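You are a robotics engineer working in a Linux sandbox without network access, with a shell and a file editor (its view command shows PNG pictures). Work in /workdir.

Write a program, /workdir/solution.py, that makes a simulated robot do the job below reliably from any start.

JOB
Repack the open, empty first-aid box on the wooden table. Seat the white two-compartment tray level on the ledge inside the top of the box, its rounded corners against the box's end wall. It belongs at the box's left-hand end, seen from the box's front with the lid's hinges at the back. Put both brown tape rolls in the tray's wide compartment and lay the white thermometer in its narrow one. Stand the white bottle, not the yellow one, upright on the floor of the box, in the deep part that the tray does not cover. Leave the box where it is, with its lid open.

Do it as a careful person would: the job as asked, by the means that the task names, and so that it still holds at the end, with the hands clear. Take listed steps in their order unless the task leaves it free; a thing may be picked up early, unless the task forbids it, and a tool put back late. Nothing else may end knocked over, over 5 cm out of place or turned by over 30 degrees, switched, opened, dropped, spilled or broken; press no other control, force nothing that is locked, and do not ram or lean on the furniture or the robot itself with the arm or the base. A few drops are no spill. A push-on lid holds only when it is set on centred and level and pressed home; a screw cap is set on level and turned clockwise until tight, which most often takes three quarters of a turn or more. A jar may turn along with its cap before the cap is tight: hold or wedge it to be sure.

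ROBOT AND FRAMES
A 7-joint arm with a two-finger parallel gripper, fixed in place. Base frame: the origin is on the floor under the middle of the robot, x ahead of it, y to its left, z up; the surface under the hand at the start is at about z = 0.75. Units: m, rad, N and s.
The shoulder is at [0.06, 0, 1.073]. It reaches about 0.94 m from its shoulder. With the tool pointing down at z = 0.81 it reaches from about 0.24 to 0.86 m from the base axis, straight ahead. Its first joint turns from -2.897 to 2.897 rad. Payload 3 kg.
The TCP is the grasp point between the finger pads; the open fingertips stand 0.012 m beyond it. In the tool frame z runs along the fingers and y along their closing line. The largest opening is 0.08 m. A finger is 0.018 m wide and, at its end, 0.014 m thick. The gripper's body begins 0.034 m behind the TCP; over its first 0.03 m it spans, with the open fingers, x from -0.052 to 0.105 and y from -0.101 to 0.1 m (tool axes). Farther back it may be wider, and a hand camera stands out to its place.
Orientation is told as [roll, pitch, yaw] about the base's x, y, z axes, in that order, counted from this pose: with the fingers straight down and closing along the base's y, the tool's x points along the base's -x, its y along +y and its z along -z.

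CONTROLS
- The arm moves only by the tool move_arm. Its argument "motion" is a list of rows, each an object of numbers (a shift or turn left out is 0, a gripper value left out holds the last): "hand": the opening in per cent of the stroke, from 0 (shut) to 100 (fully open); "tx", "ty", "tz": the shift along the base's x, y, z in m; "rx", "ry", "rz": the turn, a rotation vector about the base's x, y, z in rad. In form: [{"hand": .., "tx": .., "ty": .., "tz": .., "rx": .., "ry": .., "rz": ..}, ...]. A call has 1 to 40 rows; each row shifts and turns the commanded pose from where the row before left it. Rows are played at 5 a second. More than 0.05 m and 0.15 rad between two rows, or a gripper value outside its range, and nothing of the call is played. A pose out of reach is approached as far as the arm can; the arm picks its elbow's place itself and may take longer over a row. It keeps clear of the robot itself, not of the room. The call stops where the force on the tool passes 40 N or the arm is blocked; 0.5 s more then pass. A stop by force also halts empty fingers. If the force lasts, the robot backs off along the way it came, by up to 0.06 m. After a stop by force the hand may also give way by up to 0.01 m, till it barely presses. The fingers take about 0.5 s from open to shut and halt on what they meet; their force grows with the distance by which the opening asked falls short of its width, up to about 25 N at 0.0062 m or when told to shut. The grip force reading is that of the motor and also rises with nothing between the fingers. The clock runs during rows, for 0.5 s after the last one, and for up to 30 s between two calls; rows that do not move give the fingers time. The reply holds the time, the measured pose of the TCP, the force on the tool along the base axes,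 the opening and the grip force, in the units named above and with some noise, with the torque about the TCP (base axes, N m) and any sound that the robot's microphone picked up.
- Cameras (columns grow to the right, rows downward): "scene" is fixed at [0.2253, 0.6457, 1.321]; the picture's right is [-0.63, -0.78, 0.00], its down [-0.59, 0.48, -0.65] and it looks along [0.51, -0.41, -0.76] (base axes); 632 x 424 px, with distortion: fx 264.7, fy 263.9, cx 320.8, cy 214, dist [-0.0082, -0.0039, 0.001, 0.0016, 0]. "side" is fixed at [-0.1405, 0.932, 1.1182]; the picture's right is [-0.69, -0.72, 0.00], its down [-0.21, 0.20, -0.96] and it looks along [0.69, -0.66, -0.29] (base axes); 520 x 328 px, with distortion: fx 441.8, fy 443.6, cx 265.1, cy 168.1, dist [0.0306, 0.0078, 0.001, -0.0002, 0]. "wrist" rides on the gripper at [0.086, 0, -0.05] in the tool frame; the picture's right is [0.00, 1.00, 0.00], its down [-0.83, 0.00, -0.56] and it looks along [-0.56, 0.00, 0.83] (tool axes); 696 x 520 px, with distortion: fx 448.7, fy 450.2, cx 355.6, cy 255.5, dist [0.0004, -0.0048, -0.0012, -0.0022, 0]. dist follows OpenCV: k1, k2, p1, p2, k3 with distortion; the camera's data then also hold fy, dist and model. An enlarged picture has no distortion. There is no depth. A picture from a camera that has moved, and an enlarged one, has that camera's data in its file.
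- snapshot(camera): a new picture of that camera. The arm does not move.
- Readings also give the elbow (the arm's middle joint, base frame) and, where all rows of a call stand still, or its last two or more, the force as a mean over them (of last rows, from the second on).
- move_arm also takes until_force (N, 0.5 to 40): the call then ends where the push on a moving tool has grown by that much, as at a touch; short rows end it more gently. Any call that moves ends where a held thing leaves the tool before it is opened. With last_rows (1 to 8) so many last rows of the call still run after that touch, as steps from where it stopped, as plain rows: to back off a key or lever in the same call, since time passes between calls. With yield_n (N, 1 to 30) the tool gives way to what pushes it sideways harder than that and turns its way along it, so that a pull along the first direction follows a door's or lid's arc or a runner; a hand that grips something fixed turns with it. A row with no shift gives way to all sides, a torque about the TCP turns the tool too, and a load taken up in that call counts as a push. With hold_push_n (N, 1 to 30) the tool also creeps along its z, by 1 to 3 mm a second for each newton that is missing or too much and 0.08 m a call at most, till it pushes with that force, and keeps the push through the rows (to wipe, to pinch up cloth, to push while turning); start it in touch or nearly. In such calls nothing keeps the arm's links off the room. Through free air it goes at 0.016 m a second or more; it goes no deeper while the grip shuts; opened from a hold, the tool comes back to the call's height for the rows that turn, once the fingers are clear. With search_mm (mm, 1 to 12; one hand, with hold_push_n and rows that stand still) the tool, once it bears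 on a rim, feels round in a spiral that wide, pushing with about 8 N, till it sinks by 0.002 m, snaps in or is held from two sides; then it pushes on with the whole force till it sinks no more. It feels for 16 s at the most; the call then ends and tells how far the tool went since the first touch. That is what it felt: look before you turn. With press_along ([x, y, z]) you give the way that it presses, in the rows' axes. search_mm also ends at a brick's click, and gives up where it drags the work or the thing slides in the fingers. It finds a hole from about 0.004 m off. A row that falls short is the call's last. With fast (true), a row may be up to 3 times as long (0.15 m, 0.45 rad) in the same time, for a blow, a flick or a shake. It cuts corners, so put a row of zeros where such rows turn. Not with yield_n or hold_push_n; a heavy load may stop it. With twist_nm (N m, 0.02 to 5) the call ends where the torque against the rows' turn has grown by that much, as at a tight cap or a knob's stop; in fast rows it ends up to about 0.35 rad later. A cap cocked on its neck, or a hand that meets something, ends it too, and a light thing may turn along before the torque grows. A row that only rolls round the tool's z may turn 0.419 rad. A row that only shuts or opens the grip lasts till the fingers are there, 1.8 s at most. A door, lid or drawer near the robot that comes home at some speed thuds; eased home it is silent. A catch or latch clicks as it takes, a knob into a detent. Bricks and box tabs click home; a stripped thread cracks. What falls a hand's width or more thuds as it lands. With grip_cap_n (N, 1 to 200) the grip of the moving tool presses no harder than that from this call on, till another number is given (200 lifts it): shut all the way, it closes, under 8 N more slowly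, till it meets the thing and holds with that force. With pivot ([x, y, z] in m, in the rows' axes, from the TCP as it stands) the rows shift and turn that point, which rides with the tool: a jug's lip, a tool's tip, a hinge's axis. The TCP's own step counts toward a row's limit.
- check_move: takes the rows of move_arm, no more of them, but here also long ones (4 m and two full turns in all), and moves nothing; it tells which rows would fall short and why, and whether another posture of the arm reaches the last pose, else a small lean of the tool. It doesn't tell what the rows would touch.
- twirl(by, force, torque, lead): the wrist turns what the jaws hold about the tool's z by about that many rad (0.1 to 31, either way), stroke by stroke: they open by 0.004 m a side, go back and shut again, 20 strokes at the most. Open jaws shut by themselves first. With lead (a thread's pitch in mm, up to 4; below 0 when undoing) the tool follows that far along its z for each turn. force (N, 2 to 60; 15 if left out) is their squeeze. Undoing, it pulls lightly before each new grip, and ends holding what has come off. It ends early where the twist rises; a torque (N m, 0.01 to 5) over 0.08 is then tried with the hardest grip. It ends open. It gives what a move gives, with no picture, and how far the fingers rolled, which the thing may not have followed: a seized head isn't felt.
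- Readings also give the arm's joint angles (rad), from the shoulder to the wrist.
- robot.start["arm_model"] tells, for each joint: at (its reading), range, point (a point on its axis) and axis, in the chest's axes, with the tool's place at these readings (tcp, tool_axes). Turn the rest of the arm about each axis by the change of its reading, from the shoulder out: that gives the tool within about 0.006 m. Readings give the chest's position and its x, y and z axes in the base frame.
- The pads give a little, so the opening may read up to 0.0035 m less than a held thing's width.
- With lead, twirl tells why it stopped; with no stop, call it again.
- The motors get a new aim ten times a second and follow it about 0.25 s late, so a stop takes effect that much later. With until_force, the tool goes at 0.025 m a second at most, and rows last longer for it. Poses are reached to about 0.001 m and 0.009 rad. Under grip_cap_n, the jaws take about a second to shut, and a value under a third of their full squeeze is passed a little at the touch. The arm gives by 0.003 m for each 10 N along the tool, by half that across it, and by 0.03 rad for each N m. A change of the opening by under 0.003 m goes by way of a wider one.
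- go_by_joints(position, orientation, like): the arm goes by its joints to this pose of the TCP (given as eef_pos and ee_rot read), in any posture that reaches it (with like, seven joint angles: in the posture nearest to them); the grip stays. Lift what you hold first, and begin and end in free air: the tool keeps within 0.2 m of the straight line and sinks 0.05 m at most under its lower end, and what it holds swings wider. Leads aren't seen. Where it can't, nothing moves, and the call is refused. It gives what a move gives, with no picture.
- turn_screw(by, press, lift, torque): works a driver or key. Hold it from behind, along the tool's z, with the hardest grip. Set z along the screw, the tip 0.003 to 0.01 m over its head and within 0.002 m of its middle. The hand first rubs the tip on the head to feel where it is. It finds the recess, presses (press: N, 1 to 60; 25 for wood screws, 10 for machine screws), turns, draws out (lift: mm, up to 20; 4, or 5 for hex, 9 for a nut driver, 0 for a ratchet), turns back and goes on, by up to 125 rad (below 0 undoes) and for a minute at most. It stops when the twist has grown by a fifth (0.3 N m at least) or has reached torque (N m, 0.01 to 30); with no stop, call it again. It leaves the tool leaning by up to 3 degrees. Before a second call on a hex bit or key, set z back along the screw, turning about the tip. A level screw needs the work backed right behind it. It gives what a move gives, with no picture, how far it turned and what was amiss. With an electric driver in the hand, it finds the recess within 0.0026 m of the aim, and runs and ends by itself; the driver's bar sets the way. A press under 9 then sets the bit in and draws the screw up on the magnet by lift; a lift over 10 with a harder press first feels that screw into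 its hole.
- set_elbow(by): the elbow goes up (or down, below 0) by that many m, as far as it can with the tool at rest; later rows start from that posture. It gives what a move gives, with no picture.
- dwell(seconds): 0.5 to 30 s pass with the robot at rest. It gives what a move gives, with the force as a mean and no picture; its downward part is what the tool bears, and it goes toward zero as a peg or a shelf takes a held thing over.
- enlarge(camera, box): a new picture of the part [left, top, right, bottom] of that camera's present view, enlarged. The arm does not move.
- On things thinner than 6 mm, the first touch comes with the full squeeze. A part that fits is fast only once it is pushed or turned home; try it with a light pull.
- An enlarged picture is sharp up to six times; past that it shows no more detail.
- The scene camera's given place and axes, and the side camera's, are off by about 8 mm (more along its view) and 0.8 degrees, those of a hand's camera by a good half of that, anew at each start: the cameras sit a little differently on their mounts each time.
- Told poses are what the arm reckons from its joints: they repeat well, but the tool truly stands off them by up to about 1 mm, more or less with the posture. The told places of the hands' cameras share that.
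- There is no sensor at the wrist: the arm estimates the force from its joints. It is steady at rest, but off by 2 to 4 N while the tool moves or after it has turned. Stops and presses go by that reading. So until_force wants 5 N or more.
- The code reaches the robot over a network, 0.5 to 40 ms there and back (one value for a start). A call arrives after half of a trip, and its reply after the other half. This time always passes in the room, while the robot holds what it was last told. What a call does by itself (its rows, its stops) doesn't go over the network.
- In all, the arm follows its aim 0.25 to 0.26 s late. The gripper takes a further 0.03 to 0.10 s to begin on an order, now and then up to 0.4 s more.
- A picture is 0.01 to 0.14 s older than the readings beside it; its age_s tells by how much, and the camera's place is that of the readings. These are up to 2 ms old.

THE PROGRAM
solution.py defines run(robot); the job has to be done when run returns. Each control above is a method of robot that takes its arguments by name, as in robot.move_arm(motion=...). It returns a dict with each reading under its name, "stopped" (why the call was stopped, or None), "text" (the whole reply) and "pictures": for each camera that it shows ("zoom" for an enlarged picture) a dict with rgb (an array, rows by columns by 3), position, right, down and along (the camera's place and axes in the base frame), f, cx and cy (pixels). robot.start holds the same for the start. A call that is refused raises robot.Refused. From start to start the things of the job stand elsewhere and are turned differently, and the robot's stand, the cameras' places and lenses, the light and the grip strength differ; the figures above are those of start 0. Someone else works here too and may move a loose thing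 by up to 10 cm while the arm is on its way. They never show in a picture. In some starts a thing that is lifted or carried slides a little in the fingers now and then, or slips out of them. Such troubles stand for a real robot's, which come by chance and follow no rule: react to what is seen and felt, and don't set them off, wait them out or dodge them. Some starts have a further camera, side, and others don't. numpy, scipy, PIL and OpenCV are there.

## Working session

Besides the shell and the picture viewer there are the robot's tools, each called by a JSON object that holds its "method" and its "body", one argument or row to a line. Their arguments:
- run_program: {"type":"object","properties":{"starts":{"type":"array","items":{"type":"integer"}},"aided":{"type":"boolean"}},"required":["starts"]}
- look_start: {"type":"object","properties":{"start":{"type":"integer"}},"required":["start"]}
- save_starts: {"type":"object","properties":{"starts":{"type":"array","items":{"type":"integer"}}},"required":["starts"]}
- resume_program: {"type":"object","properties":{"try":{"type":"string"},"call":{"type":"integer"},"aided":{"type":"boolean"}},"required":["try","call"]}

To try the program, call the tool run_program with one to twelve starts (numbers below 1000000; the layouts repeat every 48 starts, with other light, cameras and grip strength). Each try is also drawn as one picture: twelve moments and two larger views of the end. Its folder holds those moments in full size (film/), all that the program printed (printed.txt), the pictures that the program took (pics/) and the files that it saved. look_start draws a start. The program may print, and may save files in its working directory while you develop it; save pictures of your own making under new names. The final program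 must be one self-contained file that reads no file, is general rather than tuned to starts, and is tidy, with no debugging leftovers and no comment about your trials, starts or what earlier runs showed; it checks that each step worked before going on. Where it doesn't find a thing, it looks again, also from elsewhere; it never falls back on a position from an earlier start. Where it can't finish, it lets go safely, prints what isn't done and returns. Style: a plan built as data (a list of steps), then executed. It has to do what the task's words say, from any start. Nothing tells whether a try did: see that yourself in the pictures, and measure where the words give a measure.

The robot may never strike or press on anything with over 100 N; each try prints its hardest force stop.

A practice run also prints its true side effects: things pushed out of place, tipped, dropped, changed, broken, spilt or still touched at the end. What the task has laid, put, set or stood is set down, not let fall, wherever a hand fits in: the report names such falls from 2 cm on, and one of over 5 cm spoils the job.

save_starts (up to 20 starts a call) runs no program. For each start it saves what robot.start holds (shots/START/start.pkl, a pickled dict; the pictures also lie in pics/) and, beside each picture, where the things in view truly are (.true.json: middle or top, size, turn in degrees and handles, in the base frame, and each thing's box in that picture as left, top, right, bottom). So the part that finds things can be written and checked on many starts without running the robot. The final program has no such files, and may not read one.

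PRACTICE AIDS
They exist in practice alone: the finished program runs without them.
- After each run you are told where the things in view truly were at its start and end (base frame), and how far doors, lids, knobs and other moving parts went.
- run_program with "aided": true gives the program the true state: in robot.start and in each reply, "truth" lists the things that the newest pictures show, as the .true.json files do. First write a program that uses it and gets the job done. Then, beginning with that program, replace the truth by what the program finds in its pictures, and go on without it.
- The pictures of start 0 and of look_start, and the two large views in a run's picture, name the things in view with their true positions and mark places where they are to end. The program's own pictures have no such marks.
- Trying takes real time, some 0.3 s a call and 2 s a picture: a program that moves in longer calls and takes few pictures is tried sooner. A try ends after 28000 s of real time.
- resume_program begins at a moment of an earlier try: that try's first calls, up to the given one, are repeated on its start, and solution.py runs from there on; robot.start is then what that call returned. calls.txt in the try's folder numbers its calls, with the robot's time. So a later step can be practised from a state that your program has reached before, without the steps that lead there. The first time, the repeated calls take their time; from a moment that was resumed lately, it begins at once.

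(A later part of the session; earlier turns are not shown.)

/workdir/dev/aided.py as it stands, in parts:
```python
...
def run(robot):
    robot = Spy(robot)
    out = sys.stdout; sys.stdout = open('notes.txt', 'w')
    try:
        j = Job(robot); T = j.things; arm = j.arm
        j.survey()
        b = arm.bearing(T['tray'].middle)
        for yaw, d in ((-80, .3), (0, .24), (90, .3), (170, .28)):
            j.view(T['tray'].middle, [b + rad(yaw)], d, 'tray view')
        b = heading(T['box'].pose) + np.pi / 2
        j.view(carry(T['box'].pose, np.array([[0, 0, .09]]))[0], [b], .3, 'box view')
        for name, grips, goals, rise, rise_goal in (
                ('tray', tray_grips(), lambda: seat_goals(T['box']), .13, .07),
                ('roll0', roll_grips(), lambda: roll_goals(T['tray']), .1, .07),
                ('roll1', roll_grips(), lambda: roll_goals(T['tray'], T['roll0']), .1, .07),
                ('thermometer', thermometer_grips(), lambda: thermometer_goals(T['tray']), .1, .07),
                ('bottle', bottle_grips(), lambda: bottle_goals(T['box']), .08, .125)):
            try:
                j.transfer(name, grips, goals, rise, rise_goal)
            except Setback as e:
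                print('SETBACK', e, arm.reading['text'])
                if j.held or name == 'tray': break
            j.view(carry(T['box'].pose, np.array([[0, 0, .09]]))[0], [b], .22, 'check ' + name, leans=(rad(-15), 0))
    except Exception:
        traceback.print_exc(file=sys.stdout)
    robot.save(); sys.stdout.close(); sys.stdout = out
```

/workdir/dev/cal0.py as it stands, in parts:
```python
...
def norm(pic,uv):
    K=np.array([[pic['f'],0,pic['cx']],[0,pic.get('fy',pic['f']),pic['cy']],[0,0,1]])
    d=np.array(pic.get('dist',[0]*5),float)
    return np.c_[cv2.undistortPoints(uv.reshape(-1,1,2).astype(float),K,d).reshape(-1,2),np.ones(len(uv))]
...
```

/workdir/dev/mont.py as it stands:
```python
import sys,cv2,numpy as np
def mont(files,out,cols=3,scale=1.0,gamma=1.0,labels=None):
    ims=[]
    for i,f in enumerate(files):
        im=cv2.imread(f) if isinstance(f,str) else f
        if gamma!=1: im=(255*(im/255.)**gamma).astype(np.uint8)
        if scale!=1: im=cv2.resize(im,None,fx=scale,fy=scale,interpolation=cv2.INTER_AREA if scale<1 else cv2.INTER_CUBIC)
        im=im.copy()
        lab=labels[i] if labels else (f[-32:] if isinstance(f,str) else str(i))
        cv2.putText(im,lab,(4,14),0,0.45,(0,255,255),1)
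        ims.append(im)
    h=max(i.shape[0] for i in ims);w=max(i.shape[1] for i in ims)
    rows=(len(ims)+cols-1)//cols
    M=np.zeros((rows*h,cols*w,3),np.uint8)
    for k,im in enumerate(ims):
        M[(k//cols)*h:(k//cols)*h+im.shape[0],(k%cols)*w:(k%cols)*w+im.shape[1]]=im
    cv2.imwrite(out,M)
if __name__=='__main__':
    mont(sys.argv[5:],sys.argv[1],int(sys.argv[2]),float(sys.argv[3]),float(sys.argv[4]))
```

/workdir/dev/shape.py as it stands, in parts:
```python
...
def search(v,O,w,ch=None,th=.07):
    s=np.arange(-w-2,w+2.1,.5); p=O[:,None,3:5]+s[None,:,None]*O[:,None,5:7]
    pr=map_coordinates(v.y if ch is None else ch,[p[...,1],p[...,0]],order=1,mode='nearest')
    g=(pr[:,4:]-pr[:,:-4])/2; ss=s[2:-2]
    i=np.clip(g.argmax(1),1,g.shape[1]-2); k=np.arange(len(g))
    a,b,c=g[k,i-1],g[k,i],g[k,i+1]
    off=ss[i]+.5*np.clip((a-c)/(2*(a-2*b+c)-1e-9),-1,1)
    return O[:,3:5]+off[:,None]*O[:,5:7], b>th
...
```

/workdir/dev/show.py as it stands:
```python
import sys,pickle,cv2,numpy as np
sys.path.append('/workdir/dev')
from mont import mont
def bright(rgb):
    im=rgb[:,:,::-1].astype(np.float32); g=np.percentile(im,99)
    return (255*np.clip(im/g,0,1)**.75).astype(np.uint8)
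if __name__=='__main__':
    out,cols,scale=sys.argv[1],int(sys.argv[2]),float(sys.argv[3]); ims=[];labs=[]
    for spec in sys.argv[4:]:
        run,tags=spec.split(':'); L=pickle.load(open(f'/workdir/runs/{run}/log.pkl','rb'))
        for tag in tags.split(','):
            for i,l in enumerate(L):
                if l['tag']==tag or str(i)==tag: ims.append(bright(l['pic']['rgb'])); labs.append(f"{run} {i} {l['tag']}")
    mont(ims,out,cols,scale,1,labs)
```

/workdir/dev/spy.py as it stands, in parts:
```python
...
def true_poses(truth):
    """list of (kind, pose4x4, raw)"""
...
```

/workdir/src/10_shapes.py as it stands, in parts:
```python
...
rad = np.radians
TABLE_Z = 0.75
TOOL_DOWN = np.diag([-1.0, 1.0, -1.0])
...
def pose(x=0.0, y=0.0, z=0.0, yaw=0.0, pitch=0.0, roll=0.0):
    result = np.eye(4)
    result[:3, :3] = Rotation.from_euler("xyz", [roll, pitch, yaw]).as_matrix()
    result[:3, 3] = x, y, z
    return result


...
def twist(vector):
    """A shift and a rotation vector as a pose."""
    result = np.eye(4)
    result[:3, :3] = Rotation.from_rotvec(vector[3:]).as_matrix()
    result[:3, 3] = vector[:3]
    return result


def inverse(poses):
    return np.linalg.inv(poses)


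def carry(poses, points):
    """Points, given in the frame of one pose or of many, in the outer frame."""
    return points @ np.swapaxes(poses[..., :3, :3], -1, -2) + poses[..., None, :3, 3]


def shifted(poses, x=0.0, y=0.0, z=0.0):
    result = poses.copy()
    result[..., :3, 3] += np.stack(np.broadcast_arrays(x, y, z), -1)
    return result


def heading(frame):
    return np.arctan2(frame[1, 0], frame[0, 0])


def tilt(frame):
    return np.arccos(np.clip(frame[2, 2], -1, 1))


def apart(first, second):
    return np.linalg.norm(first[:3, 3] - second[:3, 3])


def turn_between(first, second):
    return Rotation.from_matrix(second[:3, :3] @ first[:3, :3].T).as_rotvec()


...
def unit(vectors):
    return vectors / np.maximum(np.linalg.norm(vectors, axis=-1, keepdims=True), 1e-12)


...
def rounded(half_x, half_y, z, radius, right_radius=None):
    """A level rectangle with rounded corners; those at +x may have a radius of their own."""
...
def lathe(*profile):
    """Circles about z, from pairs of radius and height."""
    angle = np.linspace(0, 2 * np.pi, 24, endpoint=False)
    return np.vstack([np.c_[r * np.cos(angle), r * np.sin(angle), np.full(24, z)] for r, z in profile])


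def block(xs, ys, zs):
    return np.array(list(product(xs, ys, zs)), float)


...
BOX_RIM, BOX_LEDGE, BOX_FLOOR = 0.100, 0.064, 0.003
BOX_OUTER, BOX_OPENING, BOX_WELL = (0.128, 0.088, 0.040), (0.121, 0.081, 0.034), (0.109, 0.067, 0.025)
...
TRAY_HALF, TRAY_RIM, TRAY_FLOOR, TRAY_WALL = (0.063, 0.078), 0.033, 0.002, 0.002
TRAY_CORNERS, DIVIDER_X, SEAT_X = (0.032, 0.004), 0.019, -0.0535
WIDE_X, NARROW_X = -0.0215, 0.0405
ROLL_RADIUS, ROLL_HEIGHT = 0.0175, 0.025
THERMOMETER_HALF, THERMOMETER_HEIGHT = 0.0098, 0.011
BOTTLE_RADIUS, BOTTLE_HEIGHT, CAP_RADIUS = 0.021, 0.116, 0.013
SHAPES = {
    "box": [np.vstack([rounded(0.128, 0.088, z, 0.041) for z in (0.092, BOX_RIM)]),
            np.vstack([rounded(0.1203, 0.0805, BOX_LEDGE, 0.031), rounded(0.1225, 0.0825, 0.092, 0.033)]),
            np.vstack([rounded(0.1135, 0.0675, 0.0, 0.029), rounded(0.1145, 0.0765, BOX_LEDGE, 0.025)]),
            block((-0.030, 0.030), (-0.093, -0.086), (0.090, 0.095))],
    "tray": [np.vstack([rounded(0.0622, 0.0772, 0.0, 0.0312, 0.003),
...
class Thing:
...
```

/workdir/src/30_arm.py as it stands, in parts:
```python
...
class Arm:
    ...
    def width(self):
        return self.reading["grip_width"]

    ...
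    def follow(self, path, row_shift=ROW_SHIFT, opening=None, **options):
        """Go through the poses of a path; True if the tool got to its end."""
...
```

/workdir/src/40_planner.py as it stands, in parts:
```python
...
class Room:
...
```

View /workdir/view/a.png

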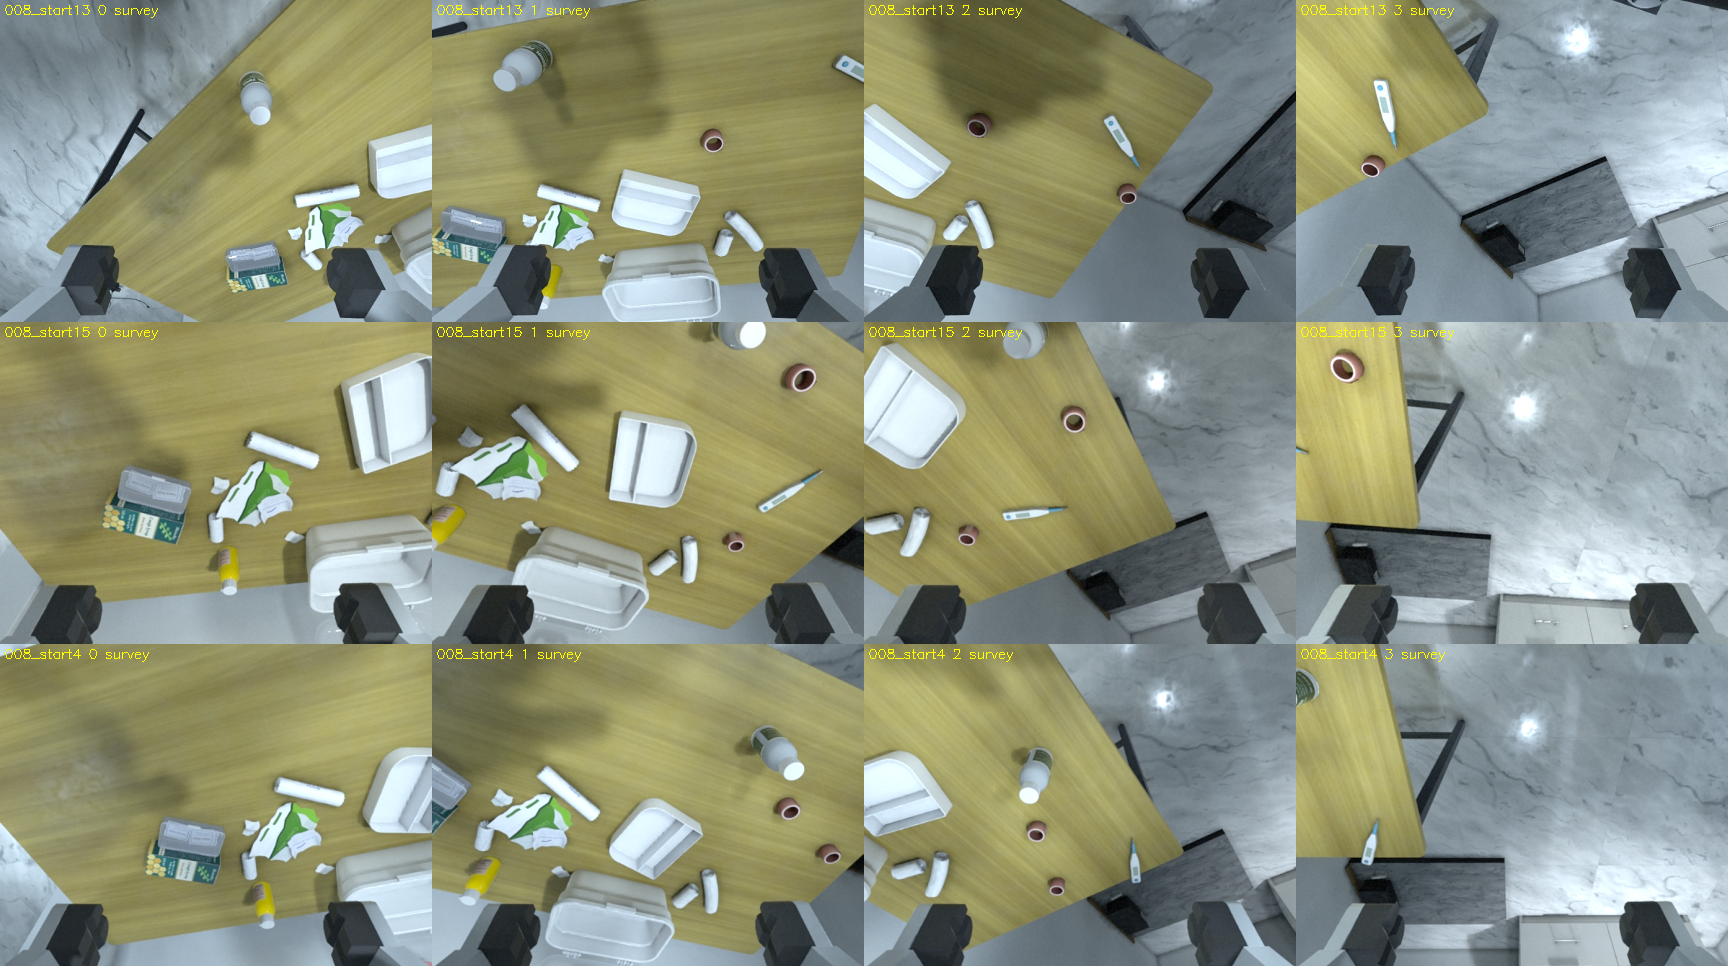

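Create /workdir/src/45_vision.py:
```python
# ---------------------------------------------------------------------------------------------
# Pictures
# ---------------------------------------------------------------------------------------------

def ramp(values, low, high):
    return np.clip((values - low) / (high - low), 0, 1)


def camera_pose(picture):
    result = np.eye(4)
    result[:3] = np.array([picture[key] for key in ("right", "down", "along", "position")]).T
    return result


class Lens:
    """The wrist camera: its told seat on the tool, the error of that seat, and its colour cast."""

    def __init__(self, picture, tool, opening):
        self.seat = inverse(tool) @ camera_pose(picture)
        self.error = np.eye(4)
        self.cast = np.zeros(2)
        view = View(picture, self, opening)
        fingers = ~view.free & (view.light > np.median(view.light[~view.free])) & (view.colours["wood"] < 0.5)
        self.cast = np.array([np.median(view.yellow[fingers]), np.median(view.red[fingers])])


class View:
    """A picture of the wrist camera. Hues are ratios of colours, which shadows leave as they are."""

    def __init__(self, picture, lens, opening):
        self.lens, self.told = lens, camera_pose(picture)
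        self.focal = np.array([picture["f"], picture.get("fy", picture["f"])])
        self.centre = np.array([picture["cx"], picture["cy"]])
        self.distortion = np.array(picture.get("dist", np.zeros(5)), float)
        logs = np.log(cv2.GaussianBlur(picture["rgb"].astype(np.float32), (0, 0), 0.8) + 4)
        self.yellow = yellow = (logs[..., 0] + logs[..., 1]) / 2 - logs[..., 2] - np.float32(lens.cast[0])
        self.red = red = logs[..., 0] - logs[..., 1] - np.float32(lens.cast[1])
        self.light = logs.mean(2)
        brown = ramp(red, 0.28, 0.42) * ramp(red, 1.1, 0.9)
        wood = ramp(yellow, 0.25, 0.45) * ramp(yellow, 1.2, 1.0) * ramp(red, -0.05, 0.05) * ramp(red, 0.42, 0.3)
        self.colours = {
            "wood": wood, "brown": brown, "not brown": 1 - brown, "not wood": 1 - wood,
            "white": ramp(np.hypot(yellow, red), 0.45, 0.25),
            "blue": ramp(red, -0.1, -0.3) * ramp(yellow, 0.15, -0.1),
            "green": ramp(red, -0.04, -0.16) * ramp(yellow, -0.2, -0.08),
            "yellow": ramp(yellow, 1.0, 1.3)}
        self.free = np.zeros(red.shape, bool)
        self.free[3:-3, 3:-3] = ~self.covered([carry(self.tool, part) for part in finger_parts(opening)], 6)[3:-3, 3:-3]

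    @property
    def camera(self):
        return self.told @ self.lens.error

    @property
    def tool(self):
        return self.told @ inverse(self.lens.seat)

    def project(self, points):
        camera = self.camera
        local = (points - camera[:3, 3]) @ camera[:3, :3]
        depth = np.maximum(local[..., 2], 1e-3)
        x, y = np.clip(local[..., 0] / depth, -2, 2), np.clip(local[..., 1] / depth, -2, 2)
        k1, k2, p1, p2, _ = self.distortion
        r = x * x + y * y
        gain = 1 + k1 * r + k2 * r * r
        return np.stack([x * gain + 2 * p1 * x * y + p2 * (r + 2 * x * x),
                         y * gain + 2 * p2 * x * y + p1 * (r + 2 * y * y)], -1) * self.focal + self.centre

    def on_level(self, pixels, z):
        """Where the rays through pixels meet a level plane."""
        flat = cv2.undistortPoints(((pixels - self.centre) / self.focal)[None], np.eye(3), self.distortion)
        rays = np.c_[flat.reshape(-1, 2), np.ones(len(pixels))] @ self.camera[:3, :3].T
        return self.camera[:3, 3] + rays * (z - self.camera[2, 3]) / np.minimum(rays[:, 2:], -1e-3)

    def at(self, image, pixels):
        columns = np.clip(pixels[..., 0] + 0.5, 0, image.shape[1] - 1).astype(int)
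        return image[np.clip(pixels[..., 1] + 0.5, 0, image.shape[0] - 1).astype(int), columns]

    def covered(self, parts, margin):
        """The pixels on which convex parts appear, or within a margin of them."""
        mask = np.zeros(self.light.shape, np.uint8)
        for part in parts:
            cv2.fillConvexPoly(mask, cv2.convexHull(self.project(part).round().astype(np.int32)), 1)
        return cv2.dilate(mask, np.ones((2 * margin + 1,) * 2, np.uint8)) > 0

    def contrast(self, pixels, normals, offsets):
        """How strong an edge lies across each normal, at each offset along it."""
        def change(image):
            ends = [pixels[:, None] + (offsets + side)[:, None] * normals[:, None] for side in (-1, 1)]
            before, after = (map_coordinates(image, [e[..., 1], e[..., 0]], order=1, mode="nearest") for e in ends)
            return after - before

        hue = np.hypot(change(self.yellow), change(self.red))
        return np.maximum(hue - 0.05, 0) + 0.35 * abs(change(self.light))


# ---------------------------------------------------------------------------------------------
# Edges of things, and poses fitted to them
# ---------------------------------------------------------------------------------------------

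EDGE_SPACING, LEAST_CONTRAST = 6.0, 0.008
LENS_PLAY = np.array([0.006, 0.006, 0.01, 0.012, 0.012, 0.012])
ON_LEVEL = np.array([0.01, 0.01, 0.0, 0.0, 0.0, 0.15])


def level_line(points):
    return points, np.tile([0.0, 0.0, 1.0], (len(points), 1))


def band(radius, z):
    return lathe((radius, z)), lathe((1.0, 0.0))


# Closed lines that show on a thing besides its outline, with the way their surface faces.
LINES = {
    "box": [level_line(rounded(*BOX_OUTER[:2], BOX_RIM, 0.041)), level_line(rounded(*BOX_OPENING[:2], BOX_RIM, 0.034))],
    "tray": [level_line(rounded(*TRAY_HALF, TRAY_RIM, *TRAY_CORNERS)),
             level_line(rounded(0.0395, 0.076, TRAY_RIM, 0.030, 0.0005) + [WIDE_X, 0, 0]),
             level_line(rounded(0.0205, 0.076, TRAY_RIM, 0.0005, 0.002) + [NARROW_X, 0, 0])],
    "roll": [level_line(lathe((radius, ROLL_HEIGHT))) for radius in (0.0132, 0.0157)],
    "thermometer": [level_line(lathe((0.004, THERMOMETER_HEIGHT + 0.0008)) + [-0.0535, 0, 0])],
    "bottle": [level_line(lathe((CAP_RADIUS, BOTTLE_HEIGHT))), band(BOTTLE_RADIUS, 0.008), band(BOTTLE_RADIUS, 0.056)],
    "yellow bottle": [],
}


def along_line(view, corners):
    """Evenly spaced points on a closed line, their normals in the picture, and the corners they follow."""
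    corners = np.vstack([corners, corners[:1]])
    lengths = np.linalg.norm(np.diff(corners, axis=0), axis=1)
    distances = np.linalg.norm((corners[1:] + corners[:-1]) / 2 - view.camera[:3, 3], axis=1)
    run = np.r_[0, np.cumsum(lengths / distances * view.focal[0])]
    marks = np.arange(EDGE_SPACING / 2, run[-1], EDGE_SPACING)
    points = np.stack([np.interp(marks, run, axis) for axis in corners.T], 1)
    index = np.searchsorted(run, marks) - 1
    ahead = unit(view.project(points + 1e-4 * unit(corners[index + 1] - corners[index])) - view.project(points))
    return points, ahead[:, ::-1] * [1, -1], index


def visible_edges(view, thing, others):
    """Points on the outline and the lines of a thing that nothing hides, with their normals in the picture."""
    parts = thing.parts
    shapes = [view.project(part).astype(np.float32) for part in parts]
    hulls = [cv2.convexHull(shape, returnPoints=False)[:, 0] for shape in shapes]
    edges = []
    for k, part in enumerate(parts):
        points, normals, _ = along_line(view, part[hulls[k]])
        rest = [shapes[j][hulls[j]] for j in range(len(parts)) if j != k]
        shown = np.array([all(cv2.pointPolygonTest(hull, pixel, True) < -1 for hull in rest)
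                          for pixel in map(tuple, view.project(points))], bool)
        edges.append((points[shown], normals[shown]))
    for corners, facing in LINES[thing.kind]:
        points, normals, index = along_line(view, carry(thing.pose, corners))
        shown = np.sum(facing[index] @ thing.pose[:3, :3].T * unit(view.camera[:3, 3] - points), 1) > 0.25
        edges.append((points[shown], normals[shown]))
    points, normals = (np.vstack(column) for column in zip(*edges))
    shown = view.at(view.free, view.project(points))
    points, normals = points[shown], normals[shown]
    rays = points[:, None] + np.geomspace(0.004, 0.15, 30)[:, None] * unit(view.camera[:3, 3] - points)[:, None]
    holders = Room([other for other in others if other.kind in ("box", "tray")])
    shown = holders.distance(rays.reshape(-1, 3)).reshape(len(points), 30).min(1, initial=1) > 0.0003
    return points[shown], normals[shown]


def edge_offsets(view, points, normals, window):
    """How far along its normal each point's edge lies in the picture, and whether there is one."""
    offsets = np.arange(-window - 1, window + 1.1, 0.5)
    contrast = view.contrast(view.project(points), normals, offsets)
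    peaks = (contrast[:, 1:-1] >= contrast[:, :-2]) & (contrast[:, 1:-1] > contrast[:, 2:])
    best = 1 + np.argmax(peaks * contrast[:, 1:-1] * np.exp(-(offsets[1:-1] / window) ** 2), 1)
    before, peak, after = (contrast[np.arange(len(points)), best + k] for k in (-1, 0, 1))
    finer = np.clip((before - after) / np.minimum(2 * (before + after - 2 * peak), -1e-9), -1, 1)
    return offsets[best] + 0.5 * finer, peaks.any(1) & (peak > LEAST_CONTRAST)


def pull(view, points, normals, frame):
    """Pixels along the normals by which the points move for each unit of a twist in a frame."""
    slopes = np.stack([np.sum((view.project(points + 1e-5 * axis) - view.project(points)) * normals, 1) / 1e-5
                       for axis in frame[:3, :3].T], 1)
    return np.c_[slopes, np.cross(carry(inverse(frame), points), slopes)]


def level_frame(thing):
    return pose(*thing.middle)


def fit(sightings, others=(), play=ON_LEVEL, frame=None, windows=(10, 6, 3, 2), lens=None):
    """Move things, each given with its views, onto their edges; with a lens, its error is fitted too.

    play is how far each part of a twist in the frame may go; by default the frame is level."""
    count = len(sightings)
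    scale = np.r_[np.tile(play, count), LENS_PLAY * (lens is not None)]
    frames = [level_frame(thing) if frame is None else frame for thing, _ in sightings]
    moved = np.zeros(len(scale))
    for window in windows:
        rows, wanted = [], []
        for k, (thing, views) in enumerate(sightings):
            for view in views:
                points, normals = visible_edges(view, thing, others)
                offsets, found = edge_offsets(view, points, normals, window)
                row = np.zeros((found.sum(), len(scale)))
                row[:, 6 * k:6 * k + 6] = pull(view, points[found], normals[found], frames[k])
                row[:, -6:] = -pull(view, points[found], normals[found], view.camera)
                rows.append(row * scale)
                wanted.append(offsets[found])
        rows, wanted = np.vstack(rows), np.concatenate(wanted)
        step = np.zeros(len(scale))
        for tolerance in np.geomspace(window, max(window / 5, 0.5), 8):
            weights = 0.2 / (1 + ((wanted - rows @ step) / tolerance) ** 2) ** 2
            step = np.linalg.solve(rows.T * weights @ rows + np.eye(len(scale)), rows.T @ (weights * wanted) - moved)
        moved += step
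        twists = [twist(vector) for vector in (step * scale).reshape(-1, 6)]
        for (thing, _), own, change in zip(sightings, frames, twists):
            thing.pose = own @ change @ inverse(own) @ thing.pose
        if lens is not None:
            lens.error = lens.error @ twists[-1]


def edge_match(view, thing, others=()):
    """The share of a thing's visible edges that the picture shows in their places."""
    points, normals = visible_edges(view, thing, others)
    offsets, found = edge_offsets(view, points, normals, 5)
    return np.sum(found & (abs(offsets) < 1.5)) / (len(points) + 2)


# ---------------------------------------------------------------------------------------------
# Finding things by their colours
# ---------------------------------------------------------------------------------------------

def on_axis(xs, z, ys=(0.0,)):
    return block(xs, ys, (z,))


# Points that show a colour from whichever side they are seen; the first of them leads the search.
COLOURS = {
    "box": [("white", np.vstack([[(0, -0.06, 0.05)], rounded(0.108, 0.062, 0.004, 0.029),
                                 rounded(0.123, 0.083, 0.097, 0.036)]))],
    "tray": [("white", np.vstack([[(0, 0, 0.016)], rounded(0.058, 0.073, 0.002, 0.027, 0.002)[::2],
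                                  rounded(0.058, 0.073, 0.031, 0.027, 0.002)[1::2],
                                  block((-0.058, 0.0, 0.058), (-0.035, 0.0, 0.035), (0.016,))]))],
    "roll": [("brown", lathe((0.012, 0.004))[::2]), ("not brown", lathe((0.027, 0.012))[::2])],
    "thermometer": [("blue", on_axis((0.036, 0.030, 0.042), 0.0055)),
                    ("white", on_axis((-0.06, -0.045, -0.03, -0.015, 0.0), 0.0055, (-0.006, 0.006))),
                    ("white", on_axis((0.004, 0.010, 0.016), 0.0055))],
    "bottle": [("white", np.vstack([[(0, 0, 0.08)], lathe((0.014, 0.075), (0.008, 0.112))[::3]])),
               ("not wood", lathe((0.016, 0.004), (0.016, 0.035))[::3])],
    "yellow bottle": [("yellow", block((0.0,), (0.0,), (0.035, 0.01, 0.02, 0.05)))],
}

# The ways in which a thing can come to rest on a level surface.
RESTS = {
    "box": [pose()], "tray": [pose()], "yellow bottle": [pose()], "thermometer": [pose()],
    "roll": [pose(), pose(-ROLL_HEIGHT / 2, 0, ROLL_RADIUS, pitch=rad(90))],
    "bottle": [pose(), pose(-BOTTLE_HEIGHT / 2, 0, BOTTLE_RADIUS, pitch=rad(90))],
}
ROUND = ("roll", "bottle", "yellow bottle")


def colour_match(view, poses, colour, points):
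    """For each pose, the share of the points that show a colour; of each row of points one will do."""
    points = points.reshape(len(points), -1, 3)
    pixels = view.project(carry(poses, points.reshape(-1, 3))).reshape(len(poses), *points.shape[:2], 2)
    return np.where(view.at(view.free, pixels), view.at(view.colours[colour], pixels), 0.45).max(2).mean(1)


def surroundings(kind, rest):
    """Pairs of points round a resting thing, at its foot and top, of which one always shows the table."""
    points = carry(rest, np.vstack(SHAPES[kind]))
    grown = (points[:, None] + lathe((0.007, 0.0))[::2]).reshape(-1, 3)
    hull = cv2.convexHull(grown[:, :2].astype(np.float32))[:, 0]
    hull = np.vstack([hull, hull[:1]])
    run = np.r_[0, np.cumsum(np.linalg.norm(np.diff(hull, axis=0), axis=1))]
    ring = np.stack([np.interp(np.linspace(0, run[-1], 32, endpoint=False), run, axis) for axis in hull.T], 1)
    ring = ring[ring[:, 1] < 0.02] if kind == "box" else ring
    pairs = np.stack([np.c_[ring, np.full(len(ring), z)] for z in (0.0, points[:, 2].max())], 1)
    return carry(inverse(rest), pairs.reshape(-1, 3)).reshape(pairs.shape)


def likeness(view, kind, poses, around=None):
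    """How well a picture's colours agree with a thing in each of the poses, from 0 to 1."""
    probes = COLOURS[kind] + ([] if around is None else [("wood", around)] * 2)
    return np.prod([colour_match(view, poses, *probe) for probe in probes], 0) ** (2 / len(probes))


def best_apart(poses, scores, count):
    """The best poses that differ clearly from each other."""
    chosen = []
    while len(chosen) < count and scores.max(initial=0) > 0.2:
        best = poses[scores.argmax()]
        chosen.append(best)
        change = abs(poses - best)
        scores = np.where((change[:, :3, 3].max(1) < 0.025) & (change[:, :3, :3].max((1, 2)) < 0.5), 0, scores)
    return chosen


def find(view, kind, level=TABLE_Z, near=None, within=0.15, others=()):
    """What may be things of a kind that rest at a level, each with its score, the best first."""
    colour, lead = COLOURS[kind][0][0], COLOURS[kind][0][1][:1]
    rows, columns = np.nonzero(((view.colours[colour] > 0.5) & view.free)[::2, ::2])
    if not len(rows):
        return []
    step = {"box": 0.016, "tray": 0.01, "bottle": 0.007}.get(kind, 0.003)
    found = []
    for rest in RESTS[kind]:
        around = surroundings(kind, rest) if level < TABLE_Z + 0.001 else None
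        spots = view.on_level(2.0 * np.c_[columns, rows], level + carry(rest, lead)[0, 2])
        close = np.linalg.norm(spots[:, :2] - (view.camera[:2, 3] if near is None else near[:2]), axis=1)
        spots = step * np.unique(np.round(spots[close < (0.85 if near is None else within + 0.04), :2] / step), axis=0)
        yaws = [0] if kind in ROUND and tilt(rest) < 0.1 else range(0, 360, 5 if kind == "thermometer" else 12)
        poses, scores = [], []
        for yaw in yaws:
            turned = pose(0, 0, level, rad(yaw)) @ rest
            batch = shifted(np.repeat(turned[None], len(spots), 0), *(spots - carry(turned, lead)[0, :2]).T)
            if around is not None:
                batch = batch[colour_match(view, batch, "wood", around[::4]) > 0.3]
            poses.append(batch)
            scores.append(likeness(view, kind, batch, around))
        for guess in best_apart(np.concatenate(poses), np.concatenate(scores), 4):
            for spread in (1.0, 0.5, 0.25):
                moves = scatter(150, spread * np.array([step, step, 0, 0, 0, 0.12 * (len(yaws) > 1)]))
                middle = level_frame(Thing(kind, guess))
                options = middle @ moves @ inverse(middle) @ guess
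                guess = options[likeness(view, kind, options, around).argmax()]
            thing = Thing(kind, guess)
            distance = np.linalg.norm(thing.middle - view.camera[:3, 3])
            fit([(thing, [view])], others, windows=[max(2, round(w * view.focal[0] / distance)) for w in (0.008, 0.005, 0.002, 0)])
            found.append((likeness(view, kind, thing.pose[None], around)[0] * edge_match(view, thing, others), thing))
    return sorted(found, key=lambda entry: -entry[0])


def scatter(count, spread):
    """Small moves, the first of them none."""
    vectors = np.random.default_rng(0).normal(size=(count, 6)) * spread
    vectors[0] = 0
    moves = np.tile(np.eye(4), (count, 1, 1))
    moves[:, :3, :3], moves[:, :3, 3] = Rotation.from_rotvec(vectors[:, 3:]).as_matrix(), vectors[:, :3]
    return moves
```

```text
New file created successfully at /workdir/src/45_vision.py
```

```bash
cd /workdir; cat >> src/10_shapes.py <<'PYEOF'

def finger_parts(opening):
    """Both fingers in the tool frame."""
    pieces = (((0.0, 0.014), (-0.008, 0.012)), ((0.002, 0.026), (-0.034, -0.022)))
    tip, root = (block((-0.0095, 0.0095), opening / 2 + np.array(ys), zs) for ys, zs in pieces)
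    return [part * [1, side, 1] for part in (tip, np.vstack([tip[tip[:, 2] < 0], root])) for side in (-1, 1)]


PYEOF
python3 - <<'PYEOF'
p='/workdir/src/45_vision.py'; s=open(p).read()
s=s.replace("points = points.reshape(len(points), -1, 3)\n    pixels","points = points.reshape(len(points), -1, 3)\n    pixels")
open(p,'w').write(s)
PYEOF
cat > dev/lib.py <<'PYEOF'
import glob,sys,pickle,time
sys.path.append('/workdir/dev')
exec(''.join(open(f).read() for f in sorted(glob.glob('/workdir/src/[0-9]*.py'))))
from spy import true_poses
from mont import mont
from show import bright
np.set_printoptions(suppress=True,precision=2,linewidth=200)
def tool_of(read):
    r=pose(*read['eef_pos'],*read['ee_rot'][::-1]); r[:3,:3]=r[:3,:3]@TOOL_DOWN; return r
def load(run):
    L=pickle.load(open(f'/workdir/runs/{run}/log.pkl','rb')); n=int(run.split('start')[1])
    try:
        s=pickle.load(open(f'/workdir/shots/{n}/start.pkl','rb')); lens=Lens(s['pictures']['wrist'],tool_of(s),s['grip_width'])
    except FileNotFoundError: lens=Lens(L[0]['pic'],tool_of(L[0]['read']),L[0]['read']['grip_width'])
    return L,lens
def view_of(l,lens): return View(l['pic'],lens,l['read']['grip_width'])
def truths(l,kind): return [T for k,T,r in true_poses(l['truth']) if k==kind]
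def drawn(l,v,things,others=(),scale=1):
    im=np.ascontiguousarray(bright(l['pic']['rgb']))
    im[~v.free]=im[~v.free]//2+np.array([60,0,0],np.uint8)
    if scale!=1: im=cv2.resize(im,None,fx=scale,fy=scale,interpolation=cv2.INTER_CUBIC)
    for t in things:
        p,n=visible_edges(v,t,[o for o in others if o.kind!=t.kind]); o,f=edge_offsets(v,p,n,5); u=(v.project(p)+.5)*scale-.5
        for a,good in zip(u,f&(abs(o)<1.5)): cv2.circle(im,(int(a[0]*16),int(a[1]*16)),16,(0,255,0) if good else (0,0,255),-1,cv2.LINE_AA,4)
    return im
def err(t,T):
    d=inverse(T)@t.pose; return (d[:3,3]*1000), np.degrees(heading(d))
PYEOF
cat > dev/t1.py <<'PYEOF'
from lib import *
ims=[]
for run in sys.argv[1:]:
    L,lens=load(run); print(run,lens.cast)
    for i,l in enumerate(L):
        if l['tag']!='survey': continue
        v=view_of(l,lens); T=[]
        for kind in COLOURS:
            t0=time.process_time(); F=find(v,kind); dt=time.process_time()-t0
            o=''
            for sc,t in F[:3]:
                tr=truths(l,kind); d=min([apart(t.pose,x) for x in tr],default=9)
                good=d<.02 and (kind in ROUND or abs(err(t,tr[0])[1])<15) and tilt(t.pose)<.1
                if sc>.15 or good: o+=f" {sc:.2f}{'*' if good else '~' if d<.03 else ''}"+(f"({d*1000:.0f})" if good else '')
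                if sc>.3:T.append(t)
            if o: print(f'  {i} {kind:13s} {dt:.1f}s',o)
        ims.append(drawn(l,v,T))
mont(ims[:12],'view/a.png',4,.62)
PYEOF
python3 dev/t1.py 008_start13 008_start15 008_start4
```

```text
008_start13 [-0.16 -0.14]
  0 box           0.3s  0.29 0.27 0.21
  0 tray          0.7s  0.33 0.31 0.21
  0 thermometer   0.3s  0.34 0.32 0.32
  0 bottle        1.2s  0.62*(2) 0.33 0.30
  1 box           0.3s  0.33*(6) 0.16
  1 tray          0.7s  0.77*(3) 0.46~ 0.27
  1 roll          0.1s  0.53*(3) 0.43~ 0.35~
  1 thermometer   0.2s  0.35 0.29
  1 bottle        1.1s  0.73*(5) 0.51 0.42
  1 yellow bottle 0.0s  0.17
  2 box           0.3s  0.19
  2 tray          0.7s  0.53*(12) 0.38~
  2 roll          0.2s  0.50~ 0.47*(5) 0.44~
  2 thermometer   0.1s  0.94*(4) 0.22~
  2 bottle        1.1s  0.42 0.39 0.32
  3 box           0.4s  0.24 0.17
  3 tray          0.6s  0.15
  3 roll          0.1s  0.38~ 0.34*(7) 0.29~
  3 thermometer   0.1s  0.96*(6) 0.28~
  3 bottle        1.0s  0.20 0.20 0.16
008_start15 [-0.11 -0.11]
  0 box           0.3s  0.54*(3) 0.23 0.21
  0 tray          0.7s  0.38*(2) 0.32 0.25~
  0 thermometer   0.4s  0.35 0.32 0.28
  0 bottle        1.1s  0.37 0.34 0.33
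  0 yellow bottle 0.0s  0.26 0.22 0.19
  1 box           0.3s  0.53*(7) 0.18 0.17
  1 tray          0.7s  0.42*(4) 0.42*(4) 0.22~
  1 roll          0.2s  0.51~ 0.50*(2) 0.40*(1)
  1 thermometer   0.1s  0.90*(3) 0.32~ 0.21*(15)
  1 bottle        1.1s  0.36 0.34 0.32
  1 yellow bottle 0.0s  0.29 0.26 0.17
  2 box           0.3s  0.32 0.28 0.24
  2 tray          0.6s  0.29*(4) 0.25 0.23
  2 roll          0.2s  0.53~ 0.52*(3) 0.44*(11)
  2 thermometer   0.1s  0.75*(6) 0.27~ 0.18*(11)
  2 bottle        1.0s  0.52*(3) 0.49 0.43
  3 box           0.4s  0.19 0.17 0.17
  3 tray          0.5s  0.19 0.18 0.18
  3 roll          0.1s  0.63*(7) 0.43~ 0.41~
  3 thermometer   0.1s  0.18~
  3 bottle        1.1s  0.28 0.26 0.25
008_start4 [-0.16 -0.14]
  0 box           0.3s  0.19
  0 tray          0.7s  0.47*(5) 0.28 0.18
  0 thermometer   0.3s  0.35 0.34 0.25
  0 bottle        1.0s  0.35 0.34 0.33
  0 yellow bottle 0.0s  0.24 0.18
  1 box           0.3s  0.38*(14) 0.21 0.18
  1 tray          0.6s  0.72*(8) 0.33~ 0.27
  1 roll          0.2s  0.64~ 0.58~ 0.54*(5)
  1 thermometer   0.2s  0.36 0.17
  1 bottle        1.1s  0.65*(5) 0.40 0.40
  1 yellow bottle 0.0s  0.24 0.23 0.16
  2 box           0.4s  0.21 0.20 0.18
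  2 tray          0.6s  0.42*(8) 0.42*(8) 0.23~
  2 roll          0.2s  0.76~ 0.55*(8) 0.53~
  2 thermometer   0.1s  0.76*(4) 0.27*(6) 0.24
  2 bottle        1.1s  0.59*(6) 0.39 0.31
  3 box           0.4s  0.20 0.20 0.19
  3 tray          0.6s  0.16 0.15
  3 thermometer   0.1s  0.83*(8) 0.18 0.18
  3 bottle        1.0s  0.35 0.29 0.28
```

View /workdir/view/a.png

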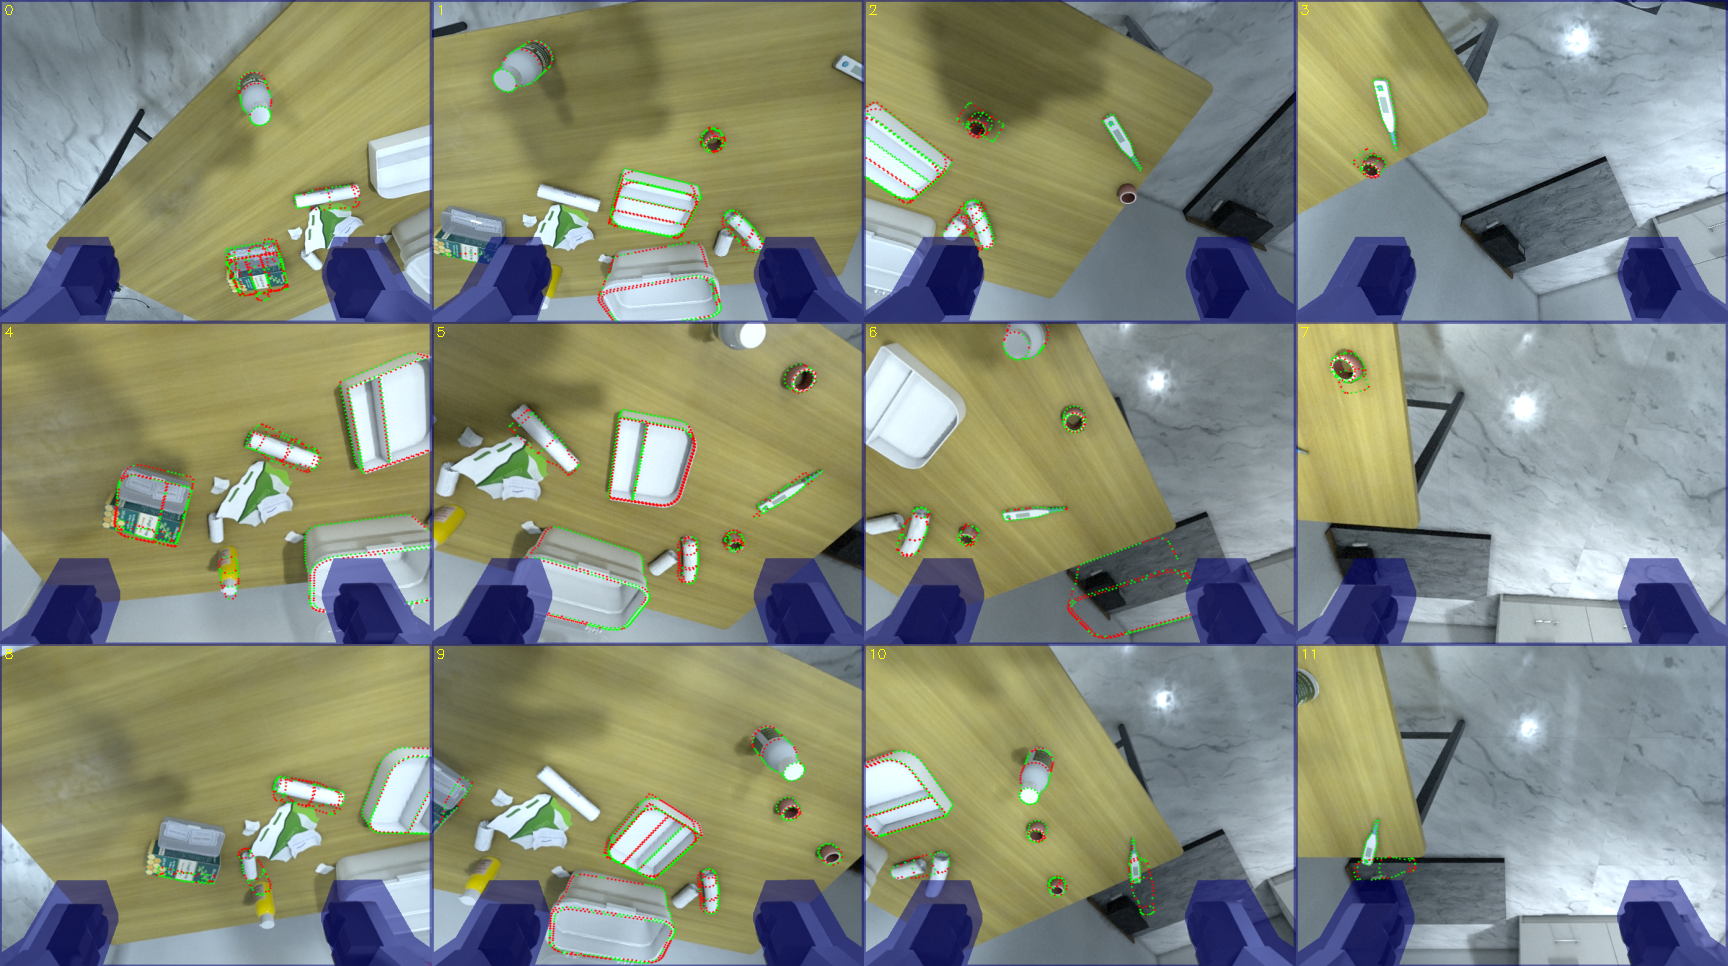

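```bash
cd /workdir; cat > dev/t2.py <<'PYEOF'
from lib import *
ims=[]; cal={}
for run in sys.argv[1:]:
    L,lens=load(run)
    tv=[(l,view_of(l,lens)) for l in L if l['tag']=='tray view']; bv=[(l,view_of(l,lens)) for l in L if l['tag']=='box view']
    sv=[(l,view_of(l,lens)) for l in L if l['tag']=='survey']
    t0=time.process_time()
    tray=max((f for l,v in sv for f in find(v,'tray')),key=lambda f:f[0])[1]
    box=max((f for l,v in sv for f in find(v,'box')),key=lambda f:f[0])[1]
    TT,TB=truths(tv[0][0],'tray')[0],(truths(bv[0][0],'box') or [None])[0]
    print(run,len(tv),'coarse',err(tray,TT),err(box,TB))
    fit([(tray,[v for l,v in tv+sv])],windows=(24,16,10,6,3,2,2),lens=lens)
    print('   tray only',err(tray,TT),(lens.error[:3,3]*1000),np.degrees(turn_between(np.eye(4),lens.error)),[round(edge_match(v,tray),2) for l,v in tv])
    fit([(box,[v for l,v in bv+sv])],windows=(16,10,6,3,2))
    print('   box',err(box,TB),[round(edge_match(v,box),2) for l,v in bv])
    fit([(tray,[v for l,v in tv+sv]),(box,[v for l,v in bv+sv])],windows=(3,2,2),lens=lens)
    print('   both',err(tray,TT),err(box,TB),(lens.error[:3,3]*1000),np.degrees(turn_between(np.eye(4),lens.error)),round(time.process_time()-t0,1))
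    cal[run]=lens.error
    ims+=[drawn(*tv[1],[tray]),drawn(*bv[0],[box])]
pickle.dump(cal,open('dev/cal.pkl','wb'))
mont(ims[:6],'view/a.png',3,.9)
PYEOF
python3 dev/t2.py 007_start0 008_start{1,3,4,5,6,7,13,15}
```

```text
007_start0 4 coarse (array([0.53, 0.48, 0.5 ]), np.float64(-0.09887818235435872)) (array([ 2.36, -4.6 ,  0.  ]), np.float64(-1.2637254395914341))
   tray only (array([0.46, 0.82, 0.5 ]), np.float64(0.13217908918710738)) [-0.23  0.81 -7.78] [ 0.02 -0.03 -0.03] [np.float64(0.67), np.float64(0.73), np.float64(0.67), np.float64(0.65)]
   box (array([ 0.41, -0.2 ,  0.  ]), np.float64(0.14368744528158803)) [np.float64(0.67)]
   both (array([0.48, 0.71, 0.5 ]), np.float64(0.13195123688609797)) (array([ 0.19, -0.08,  0.  ]), np.float64(-0.07035958221038388)) [-0.18  0.21 -8.19] [-0.1  -0.04 -0.04] 4.9
008_start1 4 coarse (array([ 2.  , -4.14,  0.5 ]), np.float64(-0.24297837339967476)) (array([-3.08,  6.91,  0.  ]), np.float64(7.330665111479632))
   tray only (array([ 0.18, -0.59,  0.5 ]), np.float64(0.006953680739873923)) [-0.56  0.77  4.53] [-0.1   0.28 -0.08] [np.float64(0.66), np.float64(0.7), np.float64(0.64), np.float64(0.67)]
   box (array([ 0.33, -1.88,  0.  ]), np.float64(0.8663216873706038)) [np.float64(0.52)]
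   both (array([ 0.19, -0.59,  0.5 ]), np.float64(-0.04567552799089528)) (array([ 0.1 , -1.94,  0.  ]), np.float64(0.6638614889782454)) [-0.97  0.07  4.38] [-0.25  0.36 -0.01] 5.0
008_start3 4 coarse (array([-3.19,  2.42,  0.5 ]), np.float64(0.5490677542055513)) (array([-523.88, -156.74,    0.  ]), np.float64(88.74194847744216))
   tray only (array([0.83, 0.6 , 0.5 ]), np.float64(0.5874529060837019)) [ 1.17  1.16 -4.84] [-0.15  0.19  0.02] [np.float64(0.67), np.float64(0.69), np.float64(0.6), np.float64(0.63)]
   box (array([-532.59, -163.45,    0.  ]), np.float64(87.92239189121821)) [np.float64(0.0)]
   both (array([0.83, 0.61, 0.5 ]), np.float64(0.5968471141678314)) (array([-532.87, -163.73,    0.  ]), np.float64(87.84347461723247)) [ 1.23  1.17 -4.85] [-0.14  0.18  0.01] 5.2
008_start4 4 coarse (array([-0.67, -7.5 ,  0.5 ]), np.float64(-0.07576188217764603)) (array([-5.09, 13.36,  0.  ]), np.float64(6.094419522060181))
   tray only (array([-0.53,  0.28,  0.5 ]), np.float64(-0.26879660919084425)) [ 1.04 -3.62  0.64] [0.1  0.32 0.34] [np.float64(0.66), np.float64(0.69), np.float64(0.57), np.float64(0.61)]
   box (array([-1.6 ,  2.41,  0.  ]), np.float64(3.763290468515162)) [np.float64(0.33)]
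   both (array([-0.53,  0.33,  0.5 ]), np.float64(-0.33426945129172864)) (array([-1.3 ,  1.65,  0.  ]), np.float64(3.369370336520487)) [ 1.01 -4.01  0.62] [0.03 0.33 0.39] 5.4
008_start5 4 coarse (array([-10.54,  -7.26,   0.5 ]), np.float64(-0.351557979606064)) (array([-10.34,  10.87,   0.  ]), np.float64(5.564715501635116))
   tray only (array([ 0.32, -1.07,  0.5 ]), np.float64(-0.03483092828447116)) [ 0.32 -6.42 -0.38] [ 0.52 -0.13  0.07] [np.float64(0.67), np.float64(0.72), np.float64(0.61), np.float64(0.6)]
   box (array([-1.36,  0.09,  0.  ]), np.float64(1.4701667511192151)) [np.float64(0.48)]
   both (array([ 0.4 , -1.02,  0.5 ]), np.float64(0.04894241972388782)) (array([-1.74, -0.66,  0.  ]), np.float64(0.013263147109670045)) [ 0.09 -7.17 -0.47] [ 0.37 -0.08  0.02] 4.8
008_start6 4 coarse (array([ 0.86, -1.04,  0.5 ]), np.float64(0.30786419014246297)) (array([-58.24,  -4.51,   0.  ]), np.float64(-1.0204364746928662))
   tray only (array([ 1.7 , -0.16,  0.5 ]), np.float64(0.3039401874744105)) [-2.21  1.37 -1.12] [0.28 0.25 0.09] [np.float64(0.56), np.float64(0.64), np.float64(0.59), np.float64(0.66)]
   box (array([-51.49,  -2.82,   0.  ]), np.float64(0.35835523357124244)) [np.float64(0.3)]
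   both (array([ 1.69, -0.19,  0.5 ]), np.float64(0.2808971529519958)) (array([-51.53,  -3.06,   0.  ]), np.float64(0.6072310923246149)) [-2.28  1.3  -1.19] [0.27 0.27 0.1 ] 5.0
008_start7 4 coarse (array([-0.46,  4.49,  0.5 ]), np.float64(-0.02494699944048892)) (array([-1.36,  4.19,  0.  ]), np.float64(-0.5456806729450555))
   tray only (array([-0.26, -0.18,  0.5 ]), np.float64(0.030094686555116195)) [ 4.32 -1.62 -1.93] [ 0.3  -0.22 -0.09] [np.float64(0.64), np.float64(0.72), np.float64(0.66), np.float64(0.64)]
   box (array([-0.32, -1.68,  0.  ]), np.float64(0.6390968249640675)) [np.float64(0.6)]
   both (array([-0.26, -0.25,  0.5 ]), np.float64(-0.039296353793061296)) (array([-0.22, -1.39,  0.  ]), np.float64(0.34595326259164544)) [ 4.5  -2.15 -2.04] [ 0.19 -0.26 -0.03] 5.3
008_start13 4 coarse (array([ 3.36, -0.76,  0.5 ]), np.float64(-0.9674443081902178)) (array([5.84, 1.08, 0.  ]), np.float64(6.077023051750756))
   tray only (array([-0.5, -0.1,  0.5]), np.float64(-0.03765990096826699)) [-0.49 -1.86 -1.69] [-0.37 -0.31 -0.62] [np.float64(0.67), np.float64(0.65), np.float64(0.69), np.float64(0.6)]
   box (array([ 0.34, -1.04,  0.  ]), np.float64(0.25665239134291246)) [np.float64(0.72)]
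   both (array([-0.47, -0.08,  0.5 ]), np.float64(0.05411226143920445)) (array([ 0.  , -0.81,  0.  ]), np.float64(0.1710411848232915)) [-0.8  -2.12 -1.77] [-0.42 -0.23 -0.68] 5.3
008_start15 4 coarse (array([ 4.01, -0.37,  0.5 ]), np.float64(0.17327978107168895)) (array([-2.61,  1.38,  0.  ]), np.float64(0.3659389179721936))
   tray only (array([ 0.58, -0.3 ,  0.5 ]), np.float64(0.23068206059532773)) [-0.25 -3.    8.67] [-0.09  0.31  0.15] [np.float64(0.68), np.float64(0.7), np.float64(0.66), np.float64(0.67)]
   box (array([-0.24, -0.79,  0.  ]), np.float64(0.20679097737357927)) [np.float64(0.52)]
   both (array([ 0.59, -0.36,  0.5 ]), np.float64(0.08879181580509549)) (array([-0.41, -0.84,  0.  ]), np.float64(0.0418157350970977)) [-0.05 -3.8   8.55] [-0.25  0.26  0.26] 5.4
```

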